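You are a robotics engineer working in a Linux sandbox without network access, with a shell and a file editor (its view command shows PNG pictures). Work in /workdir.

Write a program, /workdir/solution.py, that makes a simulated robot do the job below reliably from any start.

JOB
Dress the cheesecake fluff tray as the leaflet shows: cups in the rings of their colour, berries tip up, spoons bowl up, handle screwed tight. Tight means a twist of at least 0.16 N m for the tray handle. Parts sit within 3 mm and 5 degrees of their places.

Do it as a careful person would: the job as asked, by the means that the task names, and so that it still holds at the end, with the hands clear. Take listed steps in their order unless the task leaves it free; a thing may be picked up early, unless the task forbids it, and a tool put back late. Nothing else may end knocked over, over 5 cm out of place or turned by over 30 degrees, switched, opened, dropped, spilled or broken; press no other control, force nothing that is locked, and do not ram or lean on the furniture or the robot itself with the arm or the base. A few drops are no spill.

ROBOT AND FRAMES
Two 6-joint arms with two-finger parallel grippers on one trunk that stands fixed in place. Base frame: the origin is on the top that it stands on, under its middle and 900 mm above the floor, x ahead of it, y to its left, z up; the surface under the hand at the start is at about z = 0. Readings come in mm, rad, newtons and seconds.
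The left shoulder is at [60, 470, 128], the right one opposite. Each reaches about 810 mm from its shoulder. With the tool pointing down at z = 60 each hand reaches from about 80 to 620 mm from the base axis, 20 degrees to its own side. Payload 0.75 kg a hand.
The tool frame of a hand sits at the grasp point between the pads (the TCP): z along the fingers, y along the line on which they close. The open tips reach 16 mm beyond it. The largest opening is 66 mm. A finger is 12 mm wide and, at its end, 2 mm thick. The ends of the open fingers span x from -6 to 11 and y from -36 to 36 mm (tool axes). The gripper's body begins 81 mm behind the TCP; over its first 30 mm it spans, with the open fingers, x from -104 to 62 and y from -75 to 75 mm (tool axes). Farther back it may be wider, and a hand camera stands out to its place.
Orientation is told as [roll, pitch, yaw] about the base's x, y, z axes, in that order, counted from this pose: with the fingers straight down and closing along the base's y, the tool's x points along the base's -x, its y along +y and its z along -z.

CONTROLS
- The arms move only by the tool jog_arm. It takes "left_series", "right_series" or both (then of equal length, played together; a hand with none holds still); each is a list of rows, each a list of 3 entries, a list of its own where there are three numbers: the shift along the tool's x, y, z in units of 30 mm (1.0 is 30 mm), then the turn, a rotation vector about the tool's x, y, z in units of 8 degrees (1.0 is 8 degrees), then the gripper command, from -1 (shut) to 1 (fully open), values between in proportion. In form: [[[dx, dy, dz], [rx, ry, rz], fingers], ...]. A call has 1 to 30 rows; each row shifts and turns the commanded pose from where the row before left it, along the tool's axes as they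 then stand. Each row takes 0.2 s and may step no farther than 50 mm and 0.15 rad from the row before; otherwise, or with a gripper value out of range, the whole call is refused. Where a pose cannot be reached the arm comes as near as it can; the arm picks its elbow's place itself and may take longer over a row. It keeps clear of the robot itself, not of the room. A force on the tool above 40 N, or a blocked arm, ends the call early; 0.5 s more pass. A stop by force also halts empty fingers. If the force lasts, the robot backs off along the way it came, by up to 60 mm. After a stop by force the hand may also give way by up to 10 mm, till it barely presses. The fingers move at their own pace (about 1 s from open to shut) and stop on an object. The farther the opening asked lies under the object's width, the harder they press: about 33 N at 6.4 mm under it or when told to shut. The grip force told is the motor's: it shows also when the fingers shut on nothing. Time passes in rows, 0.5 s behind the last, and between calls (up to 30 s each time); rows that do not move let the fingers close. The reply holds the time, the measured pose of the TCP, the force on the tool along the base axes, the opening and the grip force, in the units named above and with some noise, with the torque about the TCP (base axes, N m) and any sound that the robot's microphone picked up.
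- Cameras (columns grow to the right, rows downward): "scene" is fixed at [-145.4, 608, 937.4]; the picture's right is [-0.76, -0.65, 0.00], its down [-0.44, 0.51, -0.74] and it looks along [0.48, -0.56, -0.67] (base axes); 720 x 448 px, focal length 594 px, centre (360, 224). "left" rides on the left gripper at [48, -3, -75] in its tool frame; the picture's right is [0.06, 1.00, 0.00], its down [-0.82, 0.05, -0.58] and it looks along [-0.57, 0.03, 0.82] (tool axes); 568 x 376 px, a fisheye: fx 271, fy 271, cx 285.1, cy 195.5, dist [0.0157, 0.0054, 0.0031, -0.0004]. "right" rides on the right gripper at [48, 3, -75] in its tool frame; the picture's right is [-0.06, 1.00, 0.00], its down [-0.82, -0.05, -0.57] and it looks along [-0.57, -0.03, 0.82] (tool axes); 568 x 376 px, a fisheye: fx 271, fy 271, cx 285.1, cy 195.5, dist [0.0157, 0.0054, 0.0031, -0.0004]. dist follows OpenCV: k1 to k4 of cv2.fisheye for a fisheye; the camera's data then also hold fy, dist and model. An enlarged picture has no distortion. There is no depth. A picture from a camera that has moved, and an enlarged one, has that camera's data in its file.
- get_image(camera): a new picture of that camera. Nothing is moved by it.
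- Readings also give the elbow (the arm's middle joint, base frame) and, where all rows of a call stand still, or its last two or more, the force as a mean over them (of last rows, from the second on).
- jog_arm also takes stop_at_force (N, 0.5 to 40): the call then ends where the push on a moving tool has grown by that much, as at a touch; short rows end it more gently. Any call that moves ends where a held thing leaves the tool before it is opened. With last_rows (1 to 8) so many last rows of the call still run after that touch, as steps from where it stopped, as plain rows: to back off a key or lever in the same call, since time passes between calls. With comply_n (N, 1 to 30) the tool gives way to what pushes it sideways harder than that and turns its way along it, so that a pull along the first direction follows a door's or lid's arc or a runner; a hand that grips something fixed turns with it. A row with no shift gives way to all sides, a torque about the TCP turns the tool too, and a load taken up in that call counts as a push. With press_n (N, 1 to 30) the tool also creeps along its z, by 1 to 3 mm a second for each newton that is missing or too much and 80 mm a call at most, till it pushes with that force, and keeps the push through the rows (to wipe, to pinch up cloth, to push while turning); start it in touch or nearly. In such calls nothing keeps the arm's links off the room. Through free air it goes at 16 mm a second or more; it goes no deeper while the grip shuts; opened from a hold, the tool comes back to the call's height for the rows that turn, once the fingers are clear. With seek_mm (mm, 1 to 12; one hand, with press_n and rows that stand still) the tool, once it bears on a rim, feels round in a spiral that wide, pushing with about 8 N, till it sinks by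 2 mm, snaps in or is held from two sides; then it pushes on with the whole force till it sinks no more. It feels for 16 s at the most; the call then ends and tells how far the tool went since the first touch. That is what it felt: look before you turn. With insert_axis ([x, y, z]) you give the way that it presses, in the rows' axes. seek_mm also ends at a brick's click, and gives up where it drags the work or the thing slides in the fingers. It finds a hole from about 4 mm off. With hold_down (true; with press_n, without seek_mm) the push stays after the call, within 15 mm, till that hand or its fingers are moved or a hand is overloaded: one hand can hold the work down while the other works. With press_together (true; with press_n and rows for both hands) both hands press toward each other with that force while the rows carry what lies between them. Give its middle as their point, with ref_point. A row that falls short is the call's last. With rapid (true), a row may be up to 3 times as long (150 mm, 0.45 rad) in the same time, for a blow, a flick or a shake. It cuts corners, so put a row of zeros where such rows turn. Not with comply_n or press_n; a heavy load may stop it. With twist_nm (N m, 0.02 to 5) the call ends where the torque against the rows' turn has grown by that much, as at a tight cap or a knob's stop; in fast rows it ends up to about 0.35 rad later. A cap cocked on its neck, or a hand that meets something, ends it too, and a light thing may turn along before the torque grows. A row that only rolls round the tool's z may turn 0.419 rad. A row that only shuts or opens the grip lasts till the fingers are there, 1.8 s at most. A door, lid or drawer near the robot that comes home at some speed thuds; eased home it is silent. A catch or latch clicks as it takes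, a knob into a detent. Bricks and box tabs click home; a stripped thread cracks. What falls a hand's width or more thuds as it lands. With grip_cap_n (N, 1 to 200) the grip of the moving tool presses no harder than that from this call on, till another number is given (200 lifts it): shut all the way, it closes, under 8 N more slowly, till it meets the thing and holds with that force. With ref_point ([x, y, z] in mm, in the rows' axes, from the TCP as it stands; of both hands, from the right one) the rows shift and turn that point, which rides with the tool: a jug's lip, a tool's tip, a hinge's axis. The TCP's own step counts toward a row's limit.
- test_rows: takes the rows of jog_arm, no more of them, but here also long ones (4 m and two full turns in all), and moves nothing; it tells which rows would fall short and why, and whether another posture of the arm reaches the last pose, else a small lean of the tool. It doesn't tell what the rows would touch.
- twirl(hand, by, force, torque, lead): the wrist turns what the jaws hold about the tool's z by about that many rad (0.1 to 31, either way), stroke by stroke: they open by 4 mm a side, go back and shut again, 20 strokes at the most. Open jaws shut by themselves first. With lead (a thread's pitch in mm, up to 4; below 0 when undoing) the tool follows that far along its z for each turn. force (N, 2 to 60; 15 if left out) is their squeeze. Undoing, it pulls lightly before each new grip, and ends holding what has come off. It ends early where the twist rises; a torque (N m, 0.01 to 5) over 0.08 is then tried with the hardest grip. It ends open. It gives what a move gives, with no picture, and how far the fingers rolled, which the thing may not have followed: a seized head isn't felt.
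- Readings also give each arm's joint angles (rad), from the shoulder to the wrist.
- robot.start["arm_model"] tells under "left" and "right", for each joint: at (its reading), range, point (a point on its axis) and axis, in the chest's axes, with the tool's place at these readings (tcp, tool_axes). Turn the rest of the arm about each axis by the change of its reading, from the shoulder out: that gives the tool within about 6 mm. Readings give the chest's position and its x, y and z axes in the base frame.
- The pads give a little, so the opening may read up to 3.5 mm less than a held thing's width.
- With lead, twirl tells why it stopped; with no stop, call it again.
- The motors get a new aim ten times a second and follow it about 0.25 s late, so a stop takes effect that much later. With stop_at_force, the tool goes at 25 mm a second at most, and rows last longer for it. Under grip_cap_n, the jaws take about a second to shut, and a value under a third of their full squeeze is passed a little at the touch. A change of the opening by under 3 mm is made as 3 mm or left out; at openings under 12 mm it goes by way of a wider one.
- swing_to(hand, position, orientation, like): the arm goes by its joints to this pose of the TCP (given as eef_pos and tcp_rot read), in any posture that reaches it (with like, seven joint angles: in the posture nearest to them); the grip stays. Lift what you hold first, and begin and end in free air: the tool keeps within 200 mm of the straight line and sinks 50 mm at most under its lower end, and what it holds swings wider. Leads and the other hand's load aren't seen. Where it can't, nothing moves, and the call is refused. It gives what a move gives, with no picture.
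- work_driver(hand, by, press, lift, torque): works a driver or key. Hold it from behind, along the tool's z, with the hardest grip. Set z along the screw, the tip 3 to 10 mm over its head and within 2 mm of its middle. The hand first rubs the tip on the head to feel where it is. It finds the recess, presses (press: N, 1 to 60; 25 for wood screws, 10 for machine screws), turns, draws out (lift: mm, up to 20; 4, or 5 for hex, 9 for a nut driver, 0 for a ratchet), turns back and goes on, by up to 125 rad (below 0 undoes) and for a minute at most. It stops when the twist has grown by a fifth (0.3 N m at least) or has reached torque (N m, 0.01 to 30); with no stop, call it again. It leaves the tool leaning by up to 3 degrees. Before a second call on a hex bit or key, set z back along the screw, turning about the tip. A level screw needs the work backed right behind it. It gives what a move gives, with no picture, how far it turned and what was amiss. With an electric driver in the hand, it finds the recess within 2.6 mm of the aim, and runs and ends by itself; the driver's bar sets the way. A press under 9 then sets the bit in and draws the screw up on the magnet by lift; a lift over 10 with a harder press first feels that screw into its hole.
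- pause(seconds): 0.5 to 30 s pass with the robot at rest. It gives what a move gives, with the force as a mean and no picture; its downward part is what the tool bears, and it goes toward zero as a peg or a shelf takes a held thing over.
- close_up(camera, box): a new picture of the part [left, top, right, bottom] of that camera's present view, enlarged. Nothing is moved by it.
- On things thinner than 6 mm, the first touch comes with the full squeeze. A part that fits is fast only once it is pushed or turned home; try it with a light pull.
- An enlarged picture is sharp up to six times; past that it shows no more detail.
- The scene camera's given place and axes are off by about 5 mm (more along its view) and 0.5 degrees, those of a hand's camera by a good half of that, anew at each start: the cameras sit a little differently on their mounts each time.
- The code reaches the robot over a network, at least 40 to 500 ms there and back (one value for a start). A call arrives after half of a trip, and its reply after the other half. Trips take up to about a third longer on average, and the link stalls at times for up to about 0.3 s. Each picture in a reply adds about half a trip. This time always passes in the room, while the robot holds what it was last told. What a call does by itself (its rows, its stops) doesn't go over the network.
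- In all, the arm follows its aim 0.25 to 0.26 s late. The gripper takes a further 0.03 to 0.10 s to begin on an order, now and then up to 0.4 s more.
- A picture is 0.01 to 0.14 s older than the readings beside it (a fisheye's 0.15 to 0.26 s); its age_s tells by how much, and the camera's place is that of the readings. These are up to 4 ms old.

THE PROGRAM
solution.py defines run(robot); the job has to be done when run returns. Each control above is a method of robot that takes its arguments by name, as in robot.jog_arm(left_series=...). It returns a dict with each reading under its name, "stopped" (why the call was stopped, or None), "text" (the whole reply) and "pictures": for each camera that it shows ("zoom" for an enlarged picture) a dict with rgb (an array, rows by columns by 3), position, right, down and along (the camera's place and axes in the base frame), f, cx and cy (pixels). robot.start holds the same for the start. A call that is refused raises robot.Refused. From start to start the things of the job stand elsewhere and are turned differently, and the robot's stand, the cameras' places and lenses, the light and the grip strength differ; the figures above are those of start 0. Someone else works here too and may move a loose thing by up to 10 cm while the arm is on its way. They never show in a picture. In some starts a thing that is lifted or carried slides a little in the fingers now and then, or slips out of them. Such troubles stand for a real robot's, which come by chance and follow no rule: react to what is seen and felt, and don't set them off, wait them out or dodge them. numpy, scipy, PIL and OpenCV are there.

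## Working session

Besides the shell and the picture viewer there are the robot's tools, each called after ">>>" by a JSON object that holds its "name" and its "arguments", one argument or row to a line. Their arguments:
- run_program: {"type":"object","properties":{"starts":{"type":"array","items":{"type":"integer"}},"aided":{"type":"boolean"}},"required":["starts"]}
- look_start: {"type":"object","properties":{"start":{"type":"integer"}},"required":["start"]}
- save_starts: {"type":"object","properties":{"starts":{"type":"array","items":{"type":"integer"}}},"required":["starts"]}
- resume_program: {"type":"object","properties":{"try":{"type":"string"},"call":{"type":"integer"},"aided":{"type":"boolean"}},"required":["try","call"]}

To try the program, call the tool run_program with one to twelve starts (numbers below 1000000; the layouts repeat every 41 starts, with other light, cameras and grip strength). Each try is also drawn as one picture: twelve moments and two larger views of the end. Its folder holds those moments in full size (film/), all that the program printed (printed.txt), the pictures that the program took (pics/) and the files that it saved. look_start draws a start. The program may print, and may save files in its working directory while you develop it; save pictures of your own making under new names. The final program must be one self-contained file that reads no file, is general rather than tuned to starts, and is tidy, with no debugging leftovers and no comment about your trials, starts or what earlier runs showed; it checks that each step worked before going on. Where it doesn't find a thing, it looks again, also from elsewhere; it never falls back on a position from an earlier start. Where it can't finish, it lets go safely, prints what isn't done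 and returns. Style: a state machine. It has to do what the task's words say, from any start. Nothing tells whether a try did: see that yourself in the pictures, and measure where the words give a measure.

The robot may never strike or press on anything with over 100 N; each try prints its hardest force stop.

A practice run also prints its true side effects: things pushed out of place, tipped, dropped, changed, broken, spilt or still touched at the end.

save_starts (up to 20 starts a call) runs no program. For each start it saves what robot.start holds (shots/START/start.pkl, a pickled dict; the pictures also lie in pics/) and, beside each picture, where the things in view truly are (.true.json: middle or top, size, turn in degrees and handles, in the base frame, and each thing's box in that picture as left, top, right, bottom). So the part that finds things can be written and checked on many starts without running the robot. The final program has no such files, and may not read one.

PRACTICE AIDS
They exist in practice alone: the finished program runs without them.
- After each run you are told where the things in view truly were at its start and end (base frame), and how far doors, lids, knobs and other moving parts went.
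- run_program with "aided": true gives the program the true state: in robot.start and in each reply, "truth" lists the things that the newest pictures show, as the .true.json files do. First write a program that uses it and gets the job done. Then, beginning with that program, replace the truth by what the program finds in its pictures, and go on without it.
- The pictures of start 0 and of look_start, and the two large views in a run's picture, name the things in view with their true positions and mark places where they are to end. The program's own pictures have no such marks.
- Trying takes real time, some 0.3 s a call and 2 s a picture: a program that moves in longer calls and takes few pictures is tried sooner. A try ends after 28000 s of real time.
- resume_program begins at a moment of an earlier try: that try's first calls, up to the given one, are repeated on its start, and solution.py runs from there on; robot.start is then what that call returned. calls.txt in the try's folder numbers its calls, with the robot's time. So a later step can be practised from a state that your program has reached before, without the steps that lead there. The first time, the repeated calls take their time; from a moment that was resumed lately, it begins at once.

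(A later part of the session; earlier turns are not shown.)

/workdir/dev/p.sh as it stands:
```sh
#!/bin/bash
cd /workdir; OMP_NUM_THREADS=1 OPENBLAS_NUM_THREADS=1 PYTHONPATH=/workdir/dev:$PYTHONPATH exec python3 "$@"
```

>>> {"name": "run_program", "arguments": {
  "starts": [42,45,47,50,51,55,56,58,60,69,70,71],
  "aided": true
}}

```text
start 42: the program ran to its end; ended at 1416 s after 900 calls; force stops 0; side effects: none; picture: runs/029_start42/film.png
truly, at the start (base frame, mm): round serving tray middle [325.0, -10.0, 87.0], turned -90.0 degrees; vanilla fluff cup middle [430.0, 310.0, 98.0], turned -90.0 degrees; strawberry fluff cup middle [335.0, 205.0, 98.0], turned -90.0 degrees; cocoa fluff cup middle [240.0, 310.0, 98.0], turned -90.0 degrees; vanilla fluff cup middle [240.0, 205.0, 98.0], turned -90.0 degrees; strawberry fluff cup middle [335.0, 310.0, 98.0], turned -90.0 degrees; cocoa fluff cup middle [430.0, 205.0, 98.0], turned -90.0 degrees; tasting spoon middle [435.0, -194.0, 116.0], turned -90.0 degrees; tasting spoon middle [435.0, -228.0, 116.0], turned -90.0 degrees; tasting spoon middle [435.0, -262.0, 116.0], turned -90.0 degrees; tasting spoon middle [435.0, -296.0, 116.0], turned -90.0 degrees; tasting spoon middle [435.0, -330.0, 116.0], turned -90.0 degrees; tasting spoon middle [435.0, -364.0, 116.0], turned -90.0 degrees; garnish berry middle [345.0, -211.0, 81.0], turned -90.0 degrees; garnish berry middle [345.0, -272.0, 81.0], turned -20.0 degrees; garnish berry middle [345.0, -334.0, 81.0], turned 50.0 degrees
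truly, at the end (base frame, mm): round serving tray middle [327.0, -8.0, 87.0], turned -90.0 degrees; vanilla fluff cup middle [326.0, 73.0, 107.0], turned -142.0 degrees; strawberry fluff cup middle [257.0, 32.0, 107.0], turned -121.0 degrees; cocoa fluff cup middle [257.0, -47.0, 107.0], turned -110.0 degrees; vanilla fluff cup middle [325.0, -88.0, 107.0], turned -90.0 degrees; strawberry fluff cup middle [395.0, -47.0, 107.0], turned -130.0 degrees; cocoa fluff cup middle [395.0, 32.0, 107.0], turned -101.0 degrees; tasting spoon middle [274.0, -95.0, 134.0], turned -91.0 degrees; tasting spoon middle [379.0, -96.0, 134.0], turned -92.0 degrees; tasting spoon middle [224.0, -6.0, 134.0], turned -92.0 degrees; tasting spoon middle [431.0, -6.0, 134.0], turned -92.0 degrees; tasting spoon middle [275.0, 85.0, 134.0], turned -92.0 degrees; tasting spoon middle [379.0, 85.0, 134.0], turned -91.0 degrees; garnish berry middle [326.0, -88.0, 150.0], turned -120.0 degrees; garnish berry middle [256.0, -46.0, 150.0], turned 39.0 degrees; garnish berry middle [257.0, 32.0, 150.0], turned 70.0 degrees
[226] In lower: the spoon does not go into its seat.
[240] In lower: the spoon does not go into its seat.
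[263] The spoon sits 5.8 mm off.
[626] The berry sits 1.7 mm off.
[630] The berry sits 3.1 mm off.
[633] The berry sits 1.5 mm off.
[635] The berry sits 2.5 mm off.
[637] The berry sits 2.1 mm off.
[900] The tray is dressed.
[900] wall 2056 cpu 196 {'start': (1, 0), 'jog_arm': (558, 1095), 'get_image': (173, 272), 'close_up': (169, 272)}

start 45: the program ran to its end; ended at 1394 s after 999 calls; force stops 0; side effects: none; picture: runs/029_start45/film.png
truly, at the start (base frame, mm): round serving tray middle [325.0, -10.0, 87.0], turned -90.0 degrees; vanilla fluff cup middle [430.0, 310.0, 98.0], turned -90.0 degrees; strawberry fluff cup middle [335.0, 205.0, 98.0], turned -90.0 degrees; cocoa fluff cup middle [240.0, 310.0, 98.0], turned -90.0 degrees; vanilla fluff cup middle [240.0, 205.0, 98.0], turned -90.0 degrees; strawberry fluff cup middle [335.0, 310.0, 98.0], turned -90.0 degrees; cocoa fluff cup middle [430.0, 205.0, 98.0], turned -90.0 degrees; tasting spoon middle [435.0, -194.0, 116.0], turned -90.0 degrees; tasting spoon middle [435.0, -228.0, 116.0], turned -90.0 degrees; tasting spoon middle [435.0, -262.0, 116.0], turned -90.0 degrees; tasting spoon middle [435.0, -296.0, 116.0], turned -90.0 degrees; tasting spoon middle [435.0, -330.0, 116.0], turned -90.0 degrees; tasting spoon middle [435.0, -364.0, 116.0], turned -90.0 degrees; garnish berry middle [345.0, -211.0, 81.0], turned -90.0 degrees; garnish berry middle [345.0, -272.0, 81.0], turned -20.0 degrees; garnish berry middle [345.0, -334.0, 81.0], turned 50.0 degrees
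truly, at the end (base frame, mm): round serving tray middle [325.0, -9.0, 87.0], turned -90.0 degrees; vanilla fluff cup middle [325.0, 70.0, 107.0], turned -141.0 degrees; strawberry fluff cup middle [256.0, 30.0, 107.0], turned -120.0 degrees; cocoa fluff cup middle [255.0, -49.0, 107.0], turned -110.0 degrees; vanilla fluff cup middle [324.0, -90.0, 107.0], turned -90.0 degrees; strawberry fluff cup middle [394.0, -50.0, 107.0], turned -130.0 degrees; cocoa fluff cup middle [394.0, 30.0, 107.0], turned -101.0 degrees; tasting spoon middle [273.0, -97.0, 134.0], turned -91.0 degrees; tasting spoon middle [222.0, -9.0, 134.0], turned -92.0 degrees; tasting spoon middle [377.0, -97.0, 134.0], turned -91.0 degrees; tasting spoon middle [273.0, 83.0, 134.0], turned -92.0 degrees; tasting spoon middle [429.0, -8.0, 134.0], turned -91.0 degrees; tasting spoon middle [377.0, 83.0, 134.0], turned -90.0 degrees; garnish berry middle [325.0, -91.0, 150.0], turned -120.0 degrees; garnish berry middle [254.0, -48.0, 150.0], turned 50.0 degrees; garnish berry middle [394.0, -50.0, 150.0], turned -28.0 degrees
[530] The berry is not where it should be.
[530] In grip: the fingers did not close on the berry.
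[696] The berry sits 3.2 mm off.
[701] The berry sits 2.2 mm off.
[999] The tray is dressed.
[999] wall 2226 cpu 206 {'start': (1, 0), 'jog_arm': (535, 1033), 'get_image': (293, 454), 'close_up': (171, 270)}

start 47: the program ran to its end; ended at 1809 s after 1209 calls; force stops 0; side effects: none; picture: runs/029_start47/film.png
truly, at the start (base frame, mm): round serving tray middle [325.0, -10.0, 87.0], turned -90.0 degrees; vanilla fluff cup middle [430.0, 310.0, 98.0], turned -90.0 degrees; strawberry fluff cup middle [335.0, 205.0, 98.0], turned -90.0 degrees; cocoa fluff cup middle [240.0, 310.0, 98.0], turned -90.0 degrees; vanilla fluff cup middle [240.0, 205.0, 98.0], turned -90.0 degrees; strawberry fluff cup middle [335.0, 310.0, 98.0], turned -90.0 degrees; cocoa fluff cup middle [430.0, 205.0, 98.0], turned -90.0 degrees; tasting spoon middle [435.0, -194.0, 116.0], turned -90.0 degrees; tasting spoon middle [435.0, -228.0, 116.0], turned -90.0 degrees; tasting spoon middle [435.0, -262.0, 116.0], turned -90.0 degrees; tasting spoon middle [435.0, -296.0, 116.0], turned -90.0 degrees; tasting spoon middle [435.0, -330.0, 116.0], turned -90.0 degrees; tasting spoon middle [435.0, -364.0, 116.0], turned -90.0 degrees; garnish berry middle [345.0, -211.0, 81.0], turned -90.0 degrees; garnish berry middle [345.0, -272.0, 81.0], turned -20.0 degrees; garnish berry middle [345.0, -334.0, 81.0], turned 50.0 degrees
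truly, at the end (base frame, mm): round serving tray middle [324.0, -10.0, 87.0], turned -90.0 degrees; vanilla fluff cup middle [324.0, 69.0, 107.0], turned -141.0 degrees; strawberry fluff cup middle [255.0, 31.0, 107.0], turned -120.0 degrees; cocoa fluff cup middle [254.0, -49.0, 107.0], turned -110.0 degrees; vanilla fluff cup middle [323.0, -91.0, 107.0], turned -100.0 degrees; strawberry fluff cup middle [393.0, -50.0, 107.0], turned -131.0 degrees; cocoa fluff cup middle [393.0, 29.0, 107.0], turned -110.0 degrees; tasting spoon middle [271.0, -98.0, 134.0], turned -91.0 degrees; tasting spoon middle [376.0, -99.0, 134.0], turned -90.0 degrees; tasting spoon middle [220.0, -7.0, 134.0], turned -89.0 degrees; tasting spoon middle [427.0, -10.0, 134.0], turned -90.0 degrees; tasting spoon middle [272.0, 78.0, 134.0], turned -91.0 degrees; tasting spoon middle [376.0, 81.0, 134.0], turned -91.0 degrees; garnish berry middle [254.0, -50.0, 150.0], turned -20.0 degrees; garnish berry middle [324.0, -90.0, 150.0], turned -51.0 degrees; garnish berry middle [254.0, 31.0, 150.0], turned 69.0 degrees
[687] The berry sits 2.5 mm off.
[689] The berry sits 2.3 mm off.
[692] The berry sits 1.8 mm off.
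[1008] The spoon sits 3.6 mm off.
[1008] The spoon sits 3.0 mm off.
[1115] The spoon sits 3.0 mm off.
[1209] The tray is dressed.
[1209] wall 2480 cpu 223 {'start': (1, 0), 'jog_arm': (657, 1175), 'get_image': (311, 471), 'close_up': (241, 372)}

start 50: the program ran to its end; ended at 1462 s after 1036 calls; force stops 0; side effects: none; picture: runs/029_start50/film.png
truly, at the start (base frame, mm): round serving tray middle [325.0, -10.0, 87.0], turned -90.0 degrees; vanilla fluff cup middle [430.0, 310.0, 98.0], turned -90.0 degrees; strawberry fluff cup middle [335.0, 205.0, 98.0], turned -90.0 degrees; cocoa fluff cup middle [240.0, 310.0, 98.0], turned -90.0 degrees; vanilla fluff cup middle [240.0, 205.0, 98.0], turned -90.0 degrees; strawberry fluff cup middle [335.0, 310.0, 98.0], turned -90.0 degrees; cocoa fluff cup middle [430.0, 205.0, 98.0], turned -90.0 degrees; tasting spoon middle [435.0, -194.0, 116.0], turned -90.0 degrees; tasting spoon middle [435.0, -228.0, 116.0], turned -90.0 degrees; tasting spoon middle [435.0, -262.0, 116.0], turned -90.0 degrees; tasting spoon middle [435.0, -296.0, 116.0], turned -90.0 degrees; tasting spoon middle [435.0, -330.0, 116.0], turned -90.0 degrees; tasting spoon middle [435.0, -364.0, 116.0], turned -90.0 degrees; garnish berry middle [345.0, -210.0, 81.0], turned -90.0 degrees; garnish berry middle [346.0, -272.0, 81.0], turned -20.0 degrees; garnish berry middle [345.0, -333.0, 81.0], turned 50.0 degrees
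truly, at the end (base frame, mm): round serving tray middle [324.0, -10.0, 87.0], turned -90.0 degrees; vanilla fluff cup middle [325.0, 69.0, 107.0], turned -140.0 degrees; strawberry fluff cup middle [255.0, 30.0, 107.0], turned -119.0 degrees; cocoa fluff cup middle [256.0, -51.0, 107.0], turned -110.0 degrees; vanilla fluff cup middle [325.0, -90.0, 107.0], turned -90.0 degrees; strawberry fluff cup middle [394.0, -50.0, 107.0], turned -131.0 degrees; cocoa fluff cup middle [394.0, 30.0, 107.0], turned -100.0 degrees; tasting spoon middle [272.0, -98.0, 134.0], turned -92.0 degrees; tasting spoon middle [376.0, -98.0, 134.0], turned -91.0 degrees; tasting spoon middle [220.0, -8.0, 134.0], turned -90.0 degrees; tasting spoon middle [429.0, -8.0, 134.0], turned -90.0 degrees; tasting spoon middle [273.0, 82.0, 134.0], turned -90.0 degrees; tasting spoon middle [377.0, 80.0, 134.0], turned -90.0 degrees; garnish berry middle [325.0, -88.0, 150.0], turned -122.0 degrees; garnish berry middle [255.0, -50.0, 150.0], turned 38.0 degrees; garnish berry middle [255.0, 30.0, 150.0], turned 70.0 degrees
[470] In lower: the berry does not go into its seat.
[661] The berry sits 1.5 mm off.
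[663] The berry sits 2.2 mm off.
[665] The berry sits 2.5 mm off.
[669] The berry sits 2.1 mm off.
[671] The berry sits 3.2 mm off.
[790] The berry sits 2.8 mm off.
[1036] The tray is dressed.
[1036] wall 2166 cpu 212 {'start': (1, 0), 'jog_arm': (586, 1038), 'get_image': (252, 364), 'close_up': (198, 307)}

start 51: the program ran to its end; ended at 1996 s after 1056 calls; force stops 0; side effects: none; picture: runs/029_start51/film.png
truly, at the start (base frame, mm): round serving tray middle [325.0, -10.0, 87.0], turned -90.0 degrees; vanilla fluff cup middle [430.0, 310.0, 98.0], turned -90.0 degrees; strawberry fluff cup middle [335.0, 205.0, 98.0], turned -90.0 degrees; cocoa fluff cup middle [240.0, 310.0, 98.0], turned -90.0 degrees; vanilla fluff cup middle [240.0, 205.0, 98.0], turned -90.0 degrees; strawberry fluff cup middle [335.0, 310.0, 98.0], turned -90.0 degrees; cocoa fluff cup middle [430.0, 205.0, 98.0], turned -90.0 degrees; tasting spoon middle [435.0, -194.0, 116.0], turned -90.0 degrees; tasting spoon middle [435.0, -228.0, 116.0], turned -90.0 degrees; tasting spoon middle [435.0, -262.0, 116.0], turned -90.0 degrees; tasting spoon middle [435.0, -296.0, 116.0], turned -90.0 degrees; tasting spoon middle [435.0, -330.0, 116.0], turned -90.0 degrees; tasting spoon middle [435.0, -364.0, 116.0], turned -90.0 degrees; garnish berry middle [345.0, -211.0, 81.0], turned -90.0 degrees; garnish berry middle [345.0, -272.0, 81.0], turned -20.0 degrees; garnish berry middle [345.0, -334.0, 81.0], turned 50.0 degrees
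truly, at the end (base frame, mm): round serving tray middle [327.0, -9.0, 87.0], turned -90.0 degrees; vanilla fluff cup middle [327.0, 72.0, 107.0], turned -141.0 degrees; strawberry fluff cup middle [257.0, 32.0, 107.0], turned -121.0 degrees; cocoa fluff cup middle [257.0, -48.0, 107.0], turned -131.0 degrees; vanilla fluff cup middle [326.0, -89.0, 107.0], turned -93.0 degrees; strawberry fluff cup middle [396.0, -48.0, 107.0], turned -131.0 degrees; cocoa fluff cup middle [396.0, 31.0, 107.0], turned -100.0 degrees; tasting spoon middle [275.0, -97.0, 134.0], turned -92.0 degrees; tasting spoon middle [379.0, -99.0, 134.0], turned -91.0 degrees; tasting spoon middle [224.0, -8.0, 134.0], turned -91.0 degrees; tasting spoon middle [431.0, -7.0, 134.0], turned -92.0 degrees; tasting spoon middle [275.0, 83.0, 134.0], turned -91.0 degrees; tasting spoon middle [380.0, 81.0, 134.0], turned -91.0 degrees; garnish berry middle [325.0, -88.0, 150.0], turned 95.0 degrees; garnish berry middle [257.0, -48.0, 150.0], turned 37.0 degrees; garnish berry middle [257.0, 31.0, 150.0], turned 70.0 degrees
[115] The cup is not where it should be.
[255] The spoon sits 2.8 mm off.
[581] In carry: the right arm was stopped in row 5 (right hand): the held thing left the tool; the commanded pose is now the measured one.
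[611] The berry sits 2.0 mm off.
[613] The berry sits 2.8 mm off.
[618] The berry sits 1.5 mm off.
[620] The berry sits 2.8 mm off.
[704] In grip: the right arm was stopped in row 4 (right hand): the held thing left the tool; the commanded pose is now the measured one.
[1056] The tray is dressed.
[1056] wall 2488 cpu 247 {'start': (1, 0), 'jog_arm': (669, 1374), 'get_image': (190, 307), 'close_up': (197, 326)}

start 55: the program ran to its end; ended at 1435 s after 961 calls; force stops 0; side effects: none; picture: runs/029_start55/film.png
truly, at the start (base frame, mm): round serving tray middle [325.0, -10.0, 87.0], turned -90.0 degrees; vanilla fluff cup middle [430.0, 310.0, 98.0], turned -90.0 degrees; strawberry fluff cup middle [335.0, 205.0, 98.0], turned -90.0 degrees; cocoa fluff cup middle [240.0, 310.0, 98.0], turned -90.0 degrees; vanilla fluff cup middle [240.0, 205.0, 98.0], turned -90.0 degrees; strawberry fluff cup middle [335.0, 310.0, 98.0], turned -90.0 degrees; cocoa fluff cup middle [430.0, 205.0, 98.0], turned -90.0 degrees; tasting spoon middle [435.0, -194.0, 116.0], turned -90.0 degrees; tasting spoon middle [435.0, -228.0, 116.0], turned -90.0 degrees; tasting spoon middle [435.0, -262.0, 116.0], turned -90.0 degrees; tasting spoon middle [435.0, -296.0, 116.0], turned -90.0 degrees; tasting spoon middle [435.0, -330.0, 116.0], turned -90.0 degrees; tasting spoon middle [435.0, -364.0, 116.0], turned -90.0 degrees; garnish berry middle [345.0, -211.0, 81.0], turned -90.0 degrees; garnish berry middle [345.0, -272.0, 81.0], turned -20.0 degrees; garnish berry middle [345.0, -334.0, 81.0], turned 50.0 degrees
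truly, at the end (base frame, mm): round serving tray middle [326.0, -8.0, 87.0], turned -90.0 degrees; vanilla fluff cup middle [326.0, 72.0, 107.0], turned -141.0 degrees; strawberry fluff cup middle [257.0, 33.0, 107.0], turned -120.0 degrees; cocoa fluff cup middle [257.0, -48.0, 107.0], turned -120.0 degrees; vanilla fluff cup middle [325.0, -89.0, 107.0], turned -90.0 degrees; strawberry fluff cup middle [395.0, -48.0, 107.0], turned -130.0 degrees; cocoa fluff cup middle [395.0, 31.0, 107.0], turned -100.0 degrees; tasting spoon middle [274.0, -96.0, 134.0], turned -92.0 degrees; tasting spoon middle [378.0, -97.0, 134.0], turned -92.0 degrees; tasting spoon middle [222.0, -6.0, 134.0], turned -91.0 degrees; tasting spoon middle [430.0, -7.0, 134.0], turned -92.0 degrees; tasting spoon middle [274.0, 84.0, 134.0], turned -92.0 degrees; tasting spoon middle [377.0, 81.0, 134.0], turned -91.0 degrees; garnish berry middle [256.0, -49.0, 150.0], turned -30.0 degrees; garnish berry middle [325.0, -90.0, 150.0], turned -41.0 degrees; garnish berry middle [394.0, -47.0, 150.0], turned 80.0 degrees
[266] The spoon sits 4.4 mm off.
[474] The berry is not where it should be.
[686] The berry sits 2.1 mm off.
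[688] The berry sits 3.2 mm off.
[690] The berry sits 2.3 mm off.
[693] The berry sits 2.9 mm off.
[695] The berry sits 2.6 mm off.
[961] The tray is dressed.
[961] wall 2139 cpu 203 {'start': (1, 0), 'jog_arm': (564, 1054), 'get_image': (222, 335), 'close_up': (175, 283)}

start 56: the program ran to its end; ended at 1502 s after 1010 calls; force stops 0; side effects: none; picture: runs/029_start56/film.png
truly, at the start (base frame, mm): round serving tray middle [325.0, -10.0, 87.0], turned -90.0 degrees; vanilla fluff cup middle [430.0, 310.0, 98.0], turned -90.0 degrees; strawberry fluff cup middle [335.0, 205.0, 98.0], turned -90.0 degrees; cocoa fluff cup middle [240.0, 310.0, 98.0], turned -90.0 degrees; vanilla fluff cup middle [240.0, 205.0, 98.0], turned -90.0 degrees; strawberry fluff cup middle [335.0, 310.0, 98.0], turned -90.0 degrees; cocoa fluff cup middle [430.0, 205.0, 98.0], turned -90.0 degrees; tasting spoon middle [435.0, -194.0, 116.0], turned -90.0 degrees; tasting spoon middle [435.0, -228.0, 116.0], turned -90.0 degrees; tasting spoon middle [435.0, -262.0, 116.0], turned -90.0 degrees; tasting spoon middle [435.0, -296.0, 116.0], turned -90.0 degrees; tasting spoon middle [435.0, -330.0, 116.0], turned -90.0 degrees; tasting spoon middle [435.0, -364.0, 116.0], turned -90.0 degrees; garnish berry middle [345.0, -211.0, 81.0], turned -90.0 degrees; garnish berry middle [345.0, -272.0, 81.0], turned -20.0 degrees; garnish berry middle [345.0, -334.0, 81.0], turned 50.0 degrees
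truly, at the end (base frame, mm): round serving tray middle [325.0, -9.0, 87.0], turned -90.0 degrees; vanilla fluff cup middle [324.0, 71.0, 107.0], turned -140.0 degrees; strawberry fluff cup middle [256.0, 32.0, 107.0], turned -122.0 degrees; cocoa fluff cup middle [255.0, -48.0, 107.0], turned -110.0 degrees; vanilla fluff cup middle [325.0, -89.0, 107.0], turned -90.0 degrees; strawberry fluff cup middle [395.0, -49.0, 107.0], turned -141.0 degrees; cocoa fluff cup middle [395.0, 30.0, 107.0], turned -101.0 degrees; tasting spoon middle [273.0, -101.0, 134.0], turned -91.0 degrees; tasting spoon middle [377.0, -98.0, 134.0], turned -91.0 degrees; tasting spoon middle [221.0, -7.0, 134.0], turned -91.0 degrees; tasting spoon middle [428.0, -10.0, 134.0], turned -92.0 degrees; tasting spoon middle [274.0, 83.0, 134.0], turned -91.0 degrees; tasting spoon middle [378.0, 82.0, 134.0], turned -91.0 degrees; garnish berry middle [325.0, -88.0, 150.0], turned -121.0 degrees; garnish berry middle [254.0, -48.0, 150.0], turned 40.0 degrees; garnish berry middle [255.0, 31.0, 150.0], turned 70.0 degrees
[454] The spoon sits 2.3 mm off.
[485] The spoon sits 2.3 mm off.
[716] The berry sits 1.8 mm off.
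[718] The berry sits 3.7 mm off.
[720] The berry sits 3.2 mm off.
[727] The berry sits 1.5 mm off.
[1010] The tray is dressed.
[1010] wall 2190 cpu 238 {'start': (1, 0), 'jog_arm': (635, 1075), 'get_image': (201, 309), 'close_up': (174, 285)}

start 58: the program ran to its end; ended at 1860 s after 1205 calls; force stops 0; side effects: none; picture: runs/029_start58/film.png
truly, at the start (base frame, mm): round serving tray middle [325.0, -10.0, 87.0], turned -90.0 degrees; vanilla fluff cup middle [430.0, 310.0, 98.0], turned -90.0 degrees; strawberry fluff cup middle [335.0, 205.0, 98.0], turned -90.0 degrees; cocoa fluff cup middle [240.0, 310.0, 98.0], turned -90.0 degrees; vanilla fluff cup middle [240.0, 205.0, 98.0], turned -90.0 degrees; strawberry fluff cup middle [335.0, 310.0, 98.0], turned -90.0 degrees; cocoa fluff cup middle [430.0, 205.0, 98.0], turned -90.0 degrees; tasting spoon middle [435.0, -194.0, 116.0], turned -90.0 degrees; tasting spoon middle [435.0, -228.0, 116.0], turned -90.0 degrees; tasting spoon middle [435.0, -262.0, 116.0], turned -90.0 degrees; tasting spoon middle [435.0, -296.0, 116.0], turned -90.0 degrees; tasting spoon middle [435.0, -330.0, 116.0], turned -90.0 degrees; tasting spoon middle [435.0, -364.0, 116.0], turned -90.0 degrees; garnish berry middle [345.0, -210.0, 81.0], turned -90.0 degrees; garnish berry middle [346.0, -272.0, 81.0], turned -20.0 degrees; garnish berry middle [345.0, -333.0, 81.0], turned 50.0 degrees
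truly, at the end (base frame, mm): round serving tray middle [323.0, -12.0, 87.0], turned -90.0 degrees; vanilla fluff cup middle [324.0, 69.0, 107.0], turned -139.0 degrees; strawberry fluff cup middle [255.0, 29.0, 107.0], turned -124.0 degrees; cocoa fluff cup middle [254.0, -51.0, 107.0], turned -110.0 degrees; vanilla fluff cup middle [324.0, -91.0, 107.0], turned -90.0 degrees; strawberry fluff cup middle [393.0, -51.0, 107.0], turned -130.0 degrees; cocoa fluff cup middle [393.0, 29.0, 107.0], turned -100.0 degrees; tasting spoon middle [271.0, -104.0, 134.0], turned -92.0 degrees; tasting spoon middle [375.0, -104.0, 134.0], turned -92.0 degrees; tasting spoon middle [220.0, -9.0, 134.0], turned -91.0 degrees; tasting spoon middle [426.0, -12.0, 134.0], turned -89.0 degrees; tasting spoon middle [272.0, 81.0, 134.0], turned -90.0 degrees; tasting spoon middle [375.0, 80.0, 134.0], turned -88.0 degrees; garnish berry middle [324.0, -91.0, 150.0], turned -121.0 degrees; garnish berry middle [253.0, -51.0, 150.0], turned 51.0 degrees; garnish berry middle [255.0, 29.0, 150.0], turned 70.0 degrees
[251] In carry: the left arm was stopped in row 5 (left hand): the held thing left the tool; the commanded pose is now the measured one.
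[282] In carry: the left arm was stopped in row 6 (left hand): the held thing left the tool; the commanded pose is now the measured one.
[515] The spoon sits 6.1 mm off.
[783] The berry sits 2.1 mm off.
[785] The berry sits 3.0 mm off.
[787] The berry sits 2.4 mm off.
[790] The berry sits 1.6 mm off.
[792] The berry sits 1.6 mm off.
[795] The berry sits 5.2 mm off.
[955] The berry sits 1.8 mm off.
[1205] The tray is dressed.
[1205] wall 2491 cpu 246 {'start': (1, 0), 'jog_arm': (708, 1229), 'get_image': (277, 416), 'close_up': (220, 340)}

start 60: the program ran to its end; ended at 1559 s after 1185 calls; force stops 0; side effects: none; picture: runs/029_start60/film.png
truly, at the start (base frame, mm): round serving tray middle [325.0, 40.0, 87.0], turned -90.0 degrees; vanilla fluff cup middle [430.0, 360.0, 98.0], turned -90.0 degrees; strawberry fluff cup middle [335.0, 255.0, 98.0], turned -90.0 degrees; cocoa fluff cup middle [240.0, 360.0, 98.0], turned -90.0 degrees; vanilla fluff cup middle [240.0, 255.0, 98.0], turned -90.0 degrees; strawberry fluff cup middle [335.0, 360.0, 98.0], turned -90.0 degrees; cocoa fluff cup middle [430.0, 255.0, 98.0], turned -90.0 degrees; tasting spoon middle [435.0, -144.0, 116.0], turned -90.0 degrees; tasting spoon middle [435.0, -178.0, 116.0], turned -90.0 degrees; tasting spoon middle [435.0, -212.0, 116.0], turned -90.0 degrees; tasting spoon middle [435.0, -246.0, 116.0], turned -90.0 degrees; tasting spoon middle [435.0, -280.0, 116.0], turned -90.0 degrees; tasting spoon middle [435.0, -314.0, 116.0], turned -90.0 degrees; garnish berry middle [345.0, -161.0, 81.0], turned -90.0 degrees; garnish berry middle [346.0, -222.0, 81.0], turned -20.0 degrees; garnish berry middle [345.0, -284.0, 81.0], turned 50.0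 degrees
truly, at the end (base frame, mm): round serving tray middle [325.0, 41.0, 87.0], turned -90.0 degrees; vanilla fluff cup middle [325.0, 120.0, 107.0], turned -120.0 degrees; strawberry fluff cup middle [256.0, 81.0, 107.0], turned -100.0 degrees; cocoa fluff cup middle [394.0, 80.0, 107.0], turned -100.0 degrees; vanilla fluff cup middle [325.0, -39.0, 107.0], turned -90.0 degrees; strawberry fluff cup middle [394.0, 0.0, 107.0], turned -120.0 degrees; cocoa fluff cup middle [256.0, 0.0, 107.0], turned -130.0 degrees; tasting spoon middle [273.0, -47.0, 134.0], turned -90.0 degrees; tasting spoon middle [377.0, -47.0, 134.0], turned -90.0 degrees; tasting spoon middle [221.0, 41.0, 134.0], turned -90.0 degrees; tasting spoon middle [429.0, 43.0, 134.0], turned -90.0 degrees; tasting spoon middle [273.0, 133.0, 134.0], turned -90.0 degrees; tasting spoon middle [377.0, 133.0, 134.0], turned -89.0 degrees; garnish berry middle [324.0, -39.0, 150.0], turned -130.0 degrees; garnish berry middle [394.0, 1.0, 150.0], turned 10.0 degrees; garnish berry middle [257.0, 81.0, 150.0], turned 70.0 degrees
[336] The spoon sits 5.4 mm off.
[458] The spoon sits 3.8 mm off.
[776] The berry sits 4.2 mm off.
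[779] The berry sits 2.4 mm off.
[782] The berry sits 2.4 mm off.
[785] The berry sits 1.7 mm off.
[788] The berry sits 3.5 mm off.
[1185] The tray is dressed.
[1185] wall 2354 cpu 203 {'start': (1, 0), 'jog_arm': (572, 1028), 'get_image': (379, 540), 'close_up': (234, 364)}

start 69: the program ran to its end; ended at 1516 s after 1018 calls; force stops 0; side effects: none; picture: runs/029_start69/film.png
truly, at the start (base frame, mm): round serving tray middle [325.0, -10.0, 87.0], turned -90.0 degrees; vanilla fluff cup middle [430.0, 310.0, 98.0], turned -90.0 degrees; strawberry fluff cup middle [335.0, 205.0, 98.0], turned -90.0 degrees; cocoa fluff cup middle [240.0, 310.0, 98.0], turned -90.0 degrees; vanilla fluff cup middle [240.0, 205.0, 98.0], turned -90.0 degrees; strawberry fluff cup middle [335.0, 310.0, 98.0], turned -90.0 degrees; cocoa fluff cup middle [430.0, 205.0, 98.0], turned -90.0 degrees; tasting spoon middle [435.0, -194.0, 116.0], turned -90.0 degrees; tasting spoon middle [435.0, -228.0, 116.0], turned -90.0 degrees; tasting spoon middle [435.0, -262.0, 116.0], turned -90.0 degrees; tasting spoon middle [435.0, -296.0, 116.0], turned -90.0 degrees; tasting spoon middle [435.0, -330.0, 116.0], turned -90.0 degrees; tasting spoon middle [435.0, -364.0, 116.0], turned -90.0 degrees; garnish berry middle [345.0, -210.0, 81.0], turned -90.0 degrees; garnish berry middle [346.0, -272.0, 81.0], turned -20.0 degrees; garnish berry middle [345.0, -333.0, 81.0], turned 50.0 degrees
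truly, at the end (base frame, mm): round serving tray middle [326.0, -8.0, 87.0], turned -90.0 degrees; vanilla fluff cup middle [325.0, 71.0, 107.0], turned -141.0 degrees; strawberry fluff cup middle [256.0, 32.0, 107.0], turned -121.0 degrees; cocoa fluff cup middle [256.0, -49.0, 107.0], turned -121.0 degrees; vanilla fluff cup middle [326.0, -89.0, 107.0], turned -81.0 degrees; strawberry fluff cup middle [395.0, -49.0, 107.0], turned -130.0 degrees; cocoa fluff cup middle [395.0, 31.0, 107.0], turned -100.0 degrees; tasting spoon middle [273.0, -96.0, 134.0], turned -92.0 degrees; tasting spoon middle [222.0, -7.0, 134.0], turned -90.0 degrees; tasting spoon middle [377.0, -96.0, 134.0], turned -89.0 degrees; tasting spoon middle [274.0, 84.0, 134.0], turned -91.0 degrees; tasting spoon middle [429.0, -7.0, 134.0], turned -92.0 degrees; tasting spoon middle [378.0, 79.0, 134.0], turned -91.0 degrees; garnish berry middle [256.0, -49.0, 150.0], turned -21.0 degrees; garnish berry middle [326.0, -89.0, 150.0], turned -39.0 degrees; garnish berry middle [394.0, -49.0, 150.0], turned 79.0 degrees
[88] The cup is not where it should be.
[411] The spoon sits 4.6 mm off.
[709] The berry sits 3.4 mm off.
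[711] The berry sits 3.1 mm off.
[714] The berry sits 3.0 mm off.
[718] The berry sits 1.9 mm off.
[1018] The tray is dressed.
[1018] wall 2297 cpu 215 {'start': (1, 0), 'jog_arm': (532, 1036), 'get_image': (302, 469), 'close_up': (184, 299)}

start 70: the program ran to its end; ended at 1734 s after 1093 calls; force stops 0; side effects: none; picture: runs/029_start70/film.png
truly, at the start (base frame, mm): round serving tray middle [325.0, -10.0, 87.0], turned -90.0 degrees; vanilla fluff cup middle [430.0, 310.0, 98.0], turned -90.0 degrees; strawberry fluff cup middle [335.0, 205.0, 98.0], turned -90.0 degrees; cocoa fluff cup middle [240.0, 310.0, 98.0], turned -90.0 degrees; vanilla fluff cup middle [240.0, 205.0, 98.0], turned -90.0 degrees; strawberry fluff cup middle [335.0, 310.0, 98.0], turned -90.0 degrees; cocoa fluff cup middle [430.0, 205.0, 98.0], turned -90.0 degrees; tasting spoon middle [435.0, -194.0, 116.0], turned -90.0 degrees; tasting spoon middle [435.0, -228.0, 116.0], turned -90.0 degrees; tasting spoon middle [435.0, -262.0, 116.0], turned -90.0 degrees; tasting spoon middle [435.0, -296.0, 116.0], turned -90.0 degrees; tasting spoon middle [435.0, -330.0, 116.0], turned -90.0 degrees; tasting spoon middle [435.0, -364.0, 116.0], turned -90.0 degrees; garnish berry middle [345.0, -211.0, 81.0], turned -90.0 degrees; garnish berry middle [345.0, -272.0, 81.0], turned -20.0 degrees; garnish berry middle [345.0, -334.0, 81.0], turned 50.0 degrees
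truly, at the end (base frame, mm): round serving tray middle [324.0, -12.0, 87.0], turned -90.0 degrees; vanilla fluff cup middle [324.0, 68.0, 107.0], turned -141.0 degrees; strawberry fluff cup middle [256.0, 29.0, 107.0], turned -121.0 degrees; cocoa fluff cup middle [253.0, -51.0, 107.0], turned -110.0 degrees; vanilla fluff cup middle [324.0, -92.0, 107.0], turned -99.0 degrees; strawberry fluff cup middle [392.0, -53.0, 107.0], turned -124.0 degrees; cocoa fluff cup middle [393.0, 28.0, 107.0], turned -100.0 degrees; tasting spoon middle [271.0, -99.0, 134.0], turned -90.0 degrees; tasting spoon middle [375.0, -101.0, 134.0], turned -92.0 degrees; tasting spoon middle [220.0, -9.0, 134.0], turned -91.0 degrees; tasting spoon middle [427.0, -12.0, 134.0], turned -92.0 degrees; tasting spoon middle [273.0, 81.0, 134.0], turned -92.0 degrees; tasting spoon middle [376.0, 78.0, 134.0], turned -90.0 degrees; garnish berry middle [324.0, -91.0, 150.0], turned -122.0 degrees; garnish berry middle [253.0, -51.0, 150.0], turned 39.0 degrees; garnish berry middle [255.0, 29.0, 150.0], turned 70.0 degrees
[72] The cup is not where it should be.
[618] The vanilla cup sits 3.4 mm off.
[621] The berry sits 2.1 mm off.
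[623] The berry sits 1.7 mm off.
[625] The berry sits 1.8 mm off.
[631] The berry sits 2.4 mm off.
[634] The berry sits 2.8 mm off.
[705] The berry sits 2.1 mm off.
[707] The berry sits 1.6 mm off.
[709] The berry sits 1.5 mm off.
[715] The berry sits 2.4 mm off.
[717] The berry sits 2.5 mm off.
[840] The berry sits 1.9 mm off.
[1093] The tray is dressed.
[1093] wall 2389 cpu 269 {'start': (1, 0), 'jog_arm': (679, 1192), 'get_image': (214, 318), 'close_up': (200, 318)}

start 71: the program ran to its end; ended at 1610 s after 965 calls; force stops 0; side effects: none; picture: runs/029_start71/film.png
truly, at the start (base frame, mm): round serving tray middle [325.0, -10.0, 87.0], turned -90.0 degrees; vanilla fluff cup middle [430.0, 310.0, 98.0], turned -90.0 degrees; strawberry fluff cup middle [335.0, 205.0, 98.0], turned -90.0 degrees; cocoa fluff cup middle [240.0, 310.0, 98.0], turned -90.0 degrees; vanilla fluff cup middle [240.0, 205.0, 98.0], turned -90.0 degrees; strawberry fluff cup middle [335.0, 310.0, 98.0], turned -90.0 degrees; cocoa fluff cup middle [430.0, 205.0, 98.0], turned -90.0 degrees; tasting spoon middle [435.0, -194.0, 116.0], turned -90.0 degrees; tasting spoon middle [435.0, -228.0, 116.0], turned -90.0 degrees; tasting spoon middle [435.0, -262.0, 116.0], turned -90.0 degrees; tasting spoon middle [435.0, -296.0, 116.0], turned -90.0 degrees; tasting spoon middle [435.0, -330.0, 116.0], turned -90.0 degrees; tasting spoon middle [435.0, -364.0, 116.0], turned -90.0 degrees; garnish berry middle [345.0, -211.0, 81.0], turned -90.0 degrees; garnish berry middle [345.0, -272.0, 81.0], turned -20.0 degrees; garnish berry middle [345.0, -334.0, 81.0], turned 50.0 degrees
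truly, at the end (base frame, mm): round serving tray middle [326.0, -9.0, 87.0], turned -90.0 degrees; vanilla fluff cup middle [325.0, 71.0, 107.0], turned -141.0 degrees; strawberry fluff cup middle [256.0, 32.0, 107.0], turned -120.0 degrees; cocoa fluff cup middle [256.0, -48.0, 107.0], turned -106.0 degrees; vanilla fluff cup middle [326.0, -88.0, 107.0], turned -101.0 degrees; strawberry fluff cup middle [395.0, -48.0, 107.0], turned -132.0 degrees; cocoa fluff cup middle [394.0, 31.0, 107.0], turned -100.0 degrees; tasting spoon middle [273.0, -97.0, 134.0], turned -90.0 degrees; tasting spoon middle [378.0, -98.0, 134.0], turned -90.0 degrees; tasting spoon middle [222.0, -11.0, 134.0], turned -90.0 degrees; tasting spoon middle [429.0, -8.0, 134.0], turned -90.0 degrees; tasting spoon middle [273.0, 81.0, 134.0], turned -88.0 degrees; tasting spoon middle [378.0, 83.0, 134.0], turned -92.0 degrees; garnish berry middle [326.0, -89.0, 150.0], turned -122.0 degrees; garnish berry middle [256.0, -48.0, 150.0], turned 40.0 degrees; garnish berry middle [256.0, 33.0, 150.0], turned 70.0 degrees
[133] The cup is not where it should be.
[223] In lower: the cup does not go into its seat.
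[233] In lower: the cup does not go into its seat.
[691] The berry sits 1.6 mm off.
[698] The berry sits 2.7 mm off.
[794] In lower: the handle does not go into its seat.
[965] The tray is dressed.
[965] wall 2242 cpu 206 {'start': (1, 0), 'jog_arm': (575, 1141), 'get_image': (233, 387), 'close_up': (157, 271)}
```

```bash
cd /workdir; bash dev/p.sh dev/endstat.py 029 | cut -c1-200
```

```text
029_start42 tray [327.0, -8.0, 87.0] -90.0 last 901 899
  cup(-1,-0) be(-1,-0|0) 0.7/0.0;  cup(-1,+1) be(-2,+2|0) 2.6/1.4;  cup(-2,+0) be(-1,+0|0) 1.0/1.0;
 sp(+0,+3|3,-91) sp(+0,+3|4,-92) sp(+1,+2|2,-92) sp(-1,+3|4,-91) sp(+0,+2|3,-92) sp(+0,+2|3,-92)
029_start45 tray [325.0, -9.0, 87.0] -90.0 last 1000 998
  cup(-1,-0) be(-2,+1|0) 2.0/1.4;  cup(-1,-1) be(+0,-2|0) 2.0/1.4;  cup(-0,-1) be(-0,-1|0) 1.0/0.0;
 sp(+0,+2|3,-90) sp(+0,+2|3,-92) sp(+1,+0|0,-92) sp(+0,+2|4,-91) sp(+0,+2|3,-91) sp(+0,+1|3,-91)
029_start47 tray [324.0, -10.0, 87.0] -90.0 last 1210 1208
  cup(+0,+1) be(-1,+1|0) 1.2/1.0;  cup(-1,+1) be(-1,-0|0) 0.7/1.0;  cup(-1,-1) be(+0,+0|0) 0.0/1.4;
 sp(+0,+1|3,-91) sp(+0,-2|3,-91) sp(+0,+3|4,-89) sp(-1,+2|4,-91) sp(+0,+1|1,-90) sp(-1,+0|2,-90)
029_start50 tray [324.0, -10.0, 87.0] -90.0 last 1037 1035
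  cup(+0,-0) be(+0,-0|0) 0.3/0.0;  cup(+1,-1) be(+0,-0|0) 0.3/1.4;  cup(+1,+0) be(+1,+2|0) 2.2/2.0;
 sp(+1,-0|0,-90) sp(+1,+2|3,-90) sp(+0,+2|3,-90) sp(+0,+2|3,-92) sp(+0,+2|4,-91) sp(+1,+2|3,-90)
029_start51 tray [327.0, -9.0, 87.0] -90.0 last 1057 1055
  cup(-1,+1) be(-1,-0|0) 0.7/1.0;  cup(-1,+1) be(-1,+1|0) 1.2/0.0;  cup(-1,+0) be(-2,+1|0) 2.2/1.4;
 sp(+1,-0|0,-91) sp(+0,+2|3,-91) sp(+1,+1|1,-91) sp(+0,+2|2,-92) sp(+0,+0|0,-91) sp(+0,+2|3,-92)
029_start55 tray [326.0, -8.0, 87.0] -90.0 last 962 960
  cup(+0,-0) be(-1,-1|0) 1.2/1.4;  cup(-1,-1) be(-1,-2|0) 2.2/1.0;  cup(-0,+0) be(-1,+1|0) 1.6/1.4;
 sp(-1,-1|0,-91) sp(+0,+2|4,-92) sp(+0,+2|3,-91) sp(+0,+2|4,-92) sp(+0,+1|3,-92) sp(+0,+1|3,-92)
029_start56 tray [325.0, -9.0, 87.0] -90.0 last 1011 1009
  cup(+0,+1) be(-1,-0|0) 0.7/1.4;  cup(-1,+1) be(-2,+1|0) 2.0/1.0;  cup(+0,+0) be(+0,+1|0) 1.0/1.0;
 sp(+1,+1|2,-91) sp(+1,+2|4,-91) sp(+0,+2|3,-91) sp(+0,-2|2,-91) sp(+0,+1|2,-91) sp(-1,-1|0,-92)
029_start58 tray [323.0, -12.0, 87.0] -90.0 last 1206 1204
  cup(+1,+1) be(+1,+1|0) 1.6/0.0;  cup(+0,+1) be(-1,+1|0) 1.2/1.0;  cup(+1,+1) be(+1,+1|0) 1.4/0.0;
 sp(+0,+2|3,-88) sp(+1,+3|4,-90) sp(+1,+3|3,-91) sp(+0,-2|3,-92) sp(+0,-2|4,-92) sp(-1,+0|0,-89)
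029_start60 tray [325.0, 41.0, 87.0] -90.0 last 1186 1184
  cup(+0,-0) be(+1,-0|0) 1.3/1.0;  cup(+0,+0) be(-1,+0|0) 1.0/1.0;  cup(-0,-1) be(-0,+0|0) 0.3/1.0;
 sp(+0,+2|3,-89) sp(+0,+2|4,-90) sp(+0,+0|0,-90) sp(+0,+2|4,-90) sp(+0,+2|3,-90) sp(+0,+2|3,-90)
029_start69 tray [326.0, -8.0, 87.0] -90.0 last 1019 1017
  cup(-1,-1) be(-1,-1|0) 1.2/0.0;  cup(+0,-1) be(+0,-1|0) 1.0/0.0;  cup(-0,-1) be(-1,-1|0) 1.6/1.0;
 sp(+0,-3|4,-91) sp(+0,+2|3,-91) sp(+0,+1|2,-90) sp(-1,+2|4,-92) sp(-1,+2|4,-89) sp(-1,+1|2,-92)
029_start70 tray [324.0, -12.0, 87.0] -90.0 last 1094 1092
  cup(+1,+1) be(+0,+1|0) 1.0/1.0;  cup(-2,+1) be(-2,+1|0) 2.0/0.0;  cup(+0,+0) be(+0,+1|0) 1.0/1.0;
 sp(+0,-0|0,-90) sp(+1,+3|3,-92) sp(+0,+3|4,-91) sp(-1,+3|3,-90) sp(-1,+1|1,-92) sp(-1,+0|0,-92)
029_start71 tray [326.0, -9.0, 87.0] -90.0 last 966 964
  cup(-1,+1) be(-1,+2|0) 2.1/1.0;  cup(-1,+1) be(-1,+1|0) 1.2/0.0;  cup(+0,+1) be(+0,+0|0) 0.0/1.0;
 sp(+0,+2|4,-92) sp(-1,-0|0,-88) sp(+0,-2|4,-90) sp(-1,+2|3,-90) sp(+0,+1|2,-90) sp(-1,+1|2,-90)
```

```bash
cd /workdir; awk '$1>=985' runs/029_start47/notes.txt | grep -v '   fit' | grep -v 'be \[' | grep -v 'cu \[' | cut -c1-150 | head -90
```

```text
1008    judge sp [378.  83.] 0.52 [-0.6  1.6 -0.2] 2.1 true (376.0, 81.0, 134.0, 3)
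1008    judge sp [274.  82.] 0.44 [-0.5 -1.1  0. ] 0.8 true (272.0, 78.0, 134.0, 3)
1008    judge sp [222.  -8.] 0.67 [-0.7  2.2  0.2] 3.7 true (220.0, -7.0, 134.0, 3)
1008    judge sp [274. -98.] 0.61 [-0.3  1.9  0.6] 1.7 true (271.0, -98.0, 134.0, 4)
1008 >> The spoon sits 3.6 mm off.
1008    judge sp [378. -98.] 0.57 [-3.6  1.  -0. ] 5.6 true (372.0, -100.0, 134.0, 4)
1008 >> The spoon sits 3.0 mm off.
1008    judge sp [430.  -7.] 0.61 [-3.   1.4 -0.2] 5.4 true (424.0, -10.0, 134.0, 4)
1008    judge ha [326.  -8.] 0.67 [-0.1 -0.1 -4.6] 0.1 true None
1008    cpu 13.85
1008 view_berries   
1011    seeds 0.28 slant 0 scale 8.6
1011    off [326. -87.] [0.5 0.2] True true (array([1., 1.]), 0)
1013    seeds 0.29 slant 0 scale 8.5
1013    off [256. -48.] [ 0.4 -0.5] True true (array([ 0., -1.]), 0)
1015    seeds 0.28 slant 6 scale 8.0
1015    off [393. -47.] [-0.3  0.2] True true None
1018    seeds 0.25 slant 4 scale 8.3
1018    off [395.  31.] [-0.5 -0.4] True true None
1020    seeds 0.28 slant 2 scale 8.9
1020    off [257.  31.] [-0.6  0.8] True true (array([-1.,  0.]), 0)
1022    seeds 0.27 slant 1 scale 8.7
1022    off [324.  70.] [-0.2  1. ] True true None
1022 approach spoon [378.3 -97.5  82.5] @2227
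1029    roll 
1029    believed [376.1 -97.1 134. ] true ([372.0, -100.0, 134.0], -92.0, 4)
1029 grip   
1036    width 1.4 32.1 tilt 44.93
1036 carry   
1050 lower   
1060 touch_down   
1062    miss [ 0.9  0.8 -1.3  0.4 -0.6  0.4] [-0.5, -2.4, 6.2]
1062 release   
1064 check   
1068    judge sp [378. -98.] 0.58 [ 0.7  1.5 -0. ] 2.5 true (376.0, -100.0, 134.0, 1)
1068    believed [378.3 -95.5 133.8] true ([376.0, -100.0, 134.0], -90.0, 1)
1068 approach spoon [429.9  -7.3  82.5] @2287
1074    roll 
1074    believed [429.1  -5.5 133.6] true ([424.0, -10.0, 134.0], -91.0, 4)
1074 grip   
1083    width 1.4 32.0 tilt 33.98
1083 carry   
1097 lower   
1105 touch_down   
1108    miss [ 1.2  0.6 -0.  -0.1  0.5 -0.4] [-6.5, -8.3, 3.6]
1108 release   
1110 check   
1115 >> The spoon sits 3.0 mm off.
1115    judge sp [430.  -7.] 0.56 [ 3.  -1.5 -0.2] 4.6 true (431.0, -11.0, 134.0, 5)
1115    believed [429.9  -5.2 133.8] true ([431.0, -11.0, 134.0], -91.0, 5)
1115 approach spoon [429.9  -7.3  82.5] @2343
1121    roll 
1121    believed [429.   -5.5 133.7] true ([431.0, -11.0, 134.0], -91.0, 5)
1121 grip   
1126    width 1.4 32.7 tilt 33.98
1126 carry   
1141 lower   
1150 touch_down   
1152    miss [ 0.7  2.9 -0.2  0.7  0.7 -0.4] [-0.9, -3.3, 6.0]
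1152 release   
1154 check   
1159    judge sp [430.  -7.] 0.59 [-0.7  1.6  0. ] 2.5 true (427.0, -10.0, 134.0, 2)
1159    believed [429.9  -5.2 133.8] true ([427.0, -10.0, 134.0], -90.0, 2)
1159 inspect   
1194    judge sp [378.  83.] 0.53 [-0.9  2.  -0.1] 2.9 true (376.0, 81.0, 134.0, 3)
1194    judge sp [274.  82.] 0.54 [-0.8 -1.9  0.5] 2.0 true (272.0, 78.0, 134.0, 3)
1194    judge sp [222.  -8.] 0.63 [-0.7  2.3  0.1] 3.7 true (220.0, -7.0, 134.0, 4)
1194    judge sp [274. -98.] 0.60 [-0.3  1.9  0.6] 2.5 true (271.0, -98.0, 134.0, 4)
1194    judge sp [378. -98.] 0.58 [ 0.1 -0.4 -0.7] 1.0 true (376.0, -99.0, 134.0, 1)
1194    judge sp [430.  -7.] 0.61 [-0.2  1.1  0. ] 2.0 true (427.0, -10.0, 134.0, 2)
1194    judge ha [326.  -8.] 0.67 [-0.1 -0.1 -4.6] 0.1 true None
1194    cpu 12.68
1194 view_berries   
1197    seeds 0.29 slant 0 scale 8.6
1197    off [326. -87.] [0.5 0.2] True true (array([1., 1.]), 0)
1199    seeds 0.29 slant 0 scale 8.6
1199    off [256. -48.] [ 0.5 -0.4] True true (array([ 0., -1.]), 0)
1201    seeds 0.29 slant 5 scale 8.0
1201    off [393. -47.] [-0.2  0.2] True true None
1204    seeds 0.25 slant 5 scale 8.3
1204    off [395.  32.] [-0.5 -0.4] True true None
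1206    seeds 0.28 slant 2 scale 8.8
1206    off [257.  31.] [-0.6  0.8] True true (array([-1.,  0.]), 0)
1208    seeds 0.29 slant 2 scale 8.7
1208    off [324.  70.] [-0.7  0.7] True true None
1208 finish   @2477
1209 >> The tray is dressed.
1209 >> wall 2480 cpu 223 {'start': (1, 0), 'jog_arm': (657, 1175), 'get_image': (311, 471), 'close_up': (241, 372)}
```

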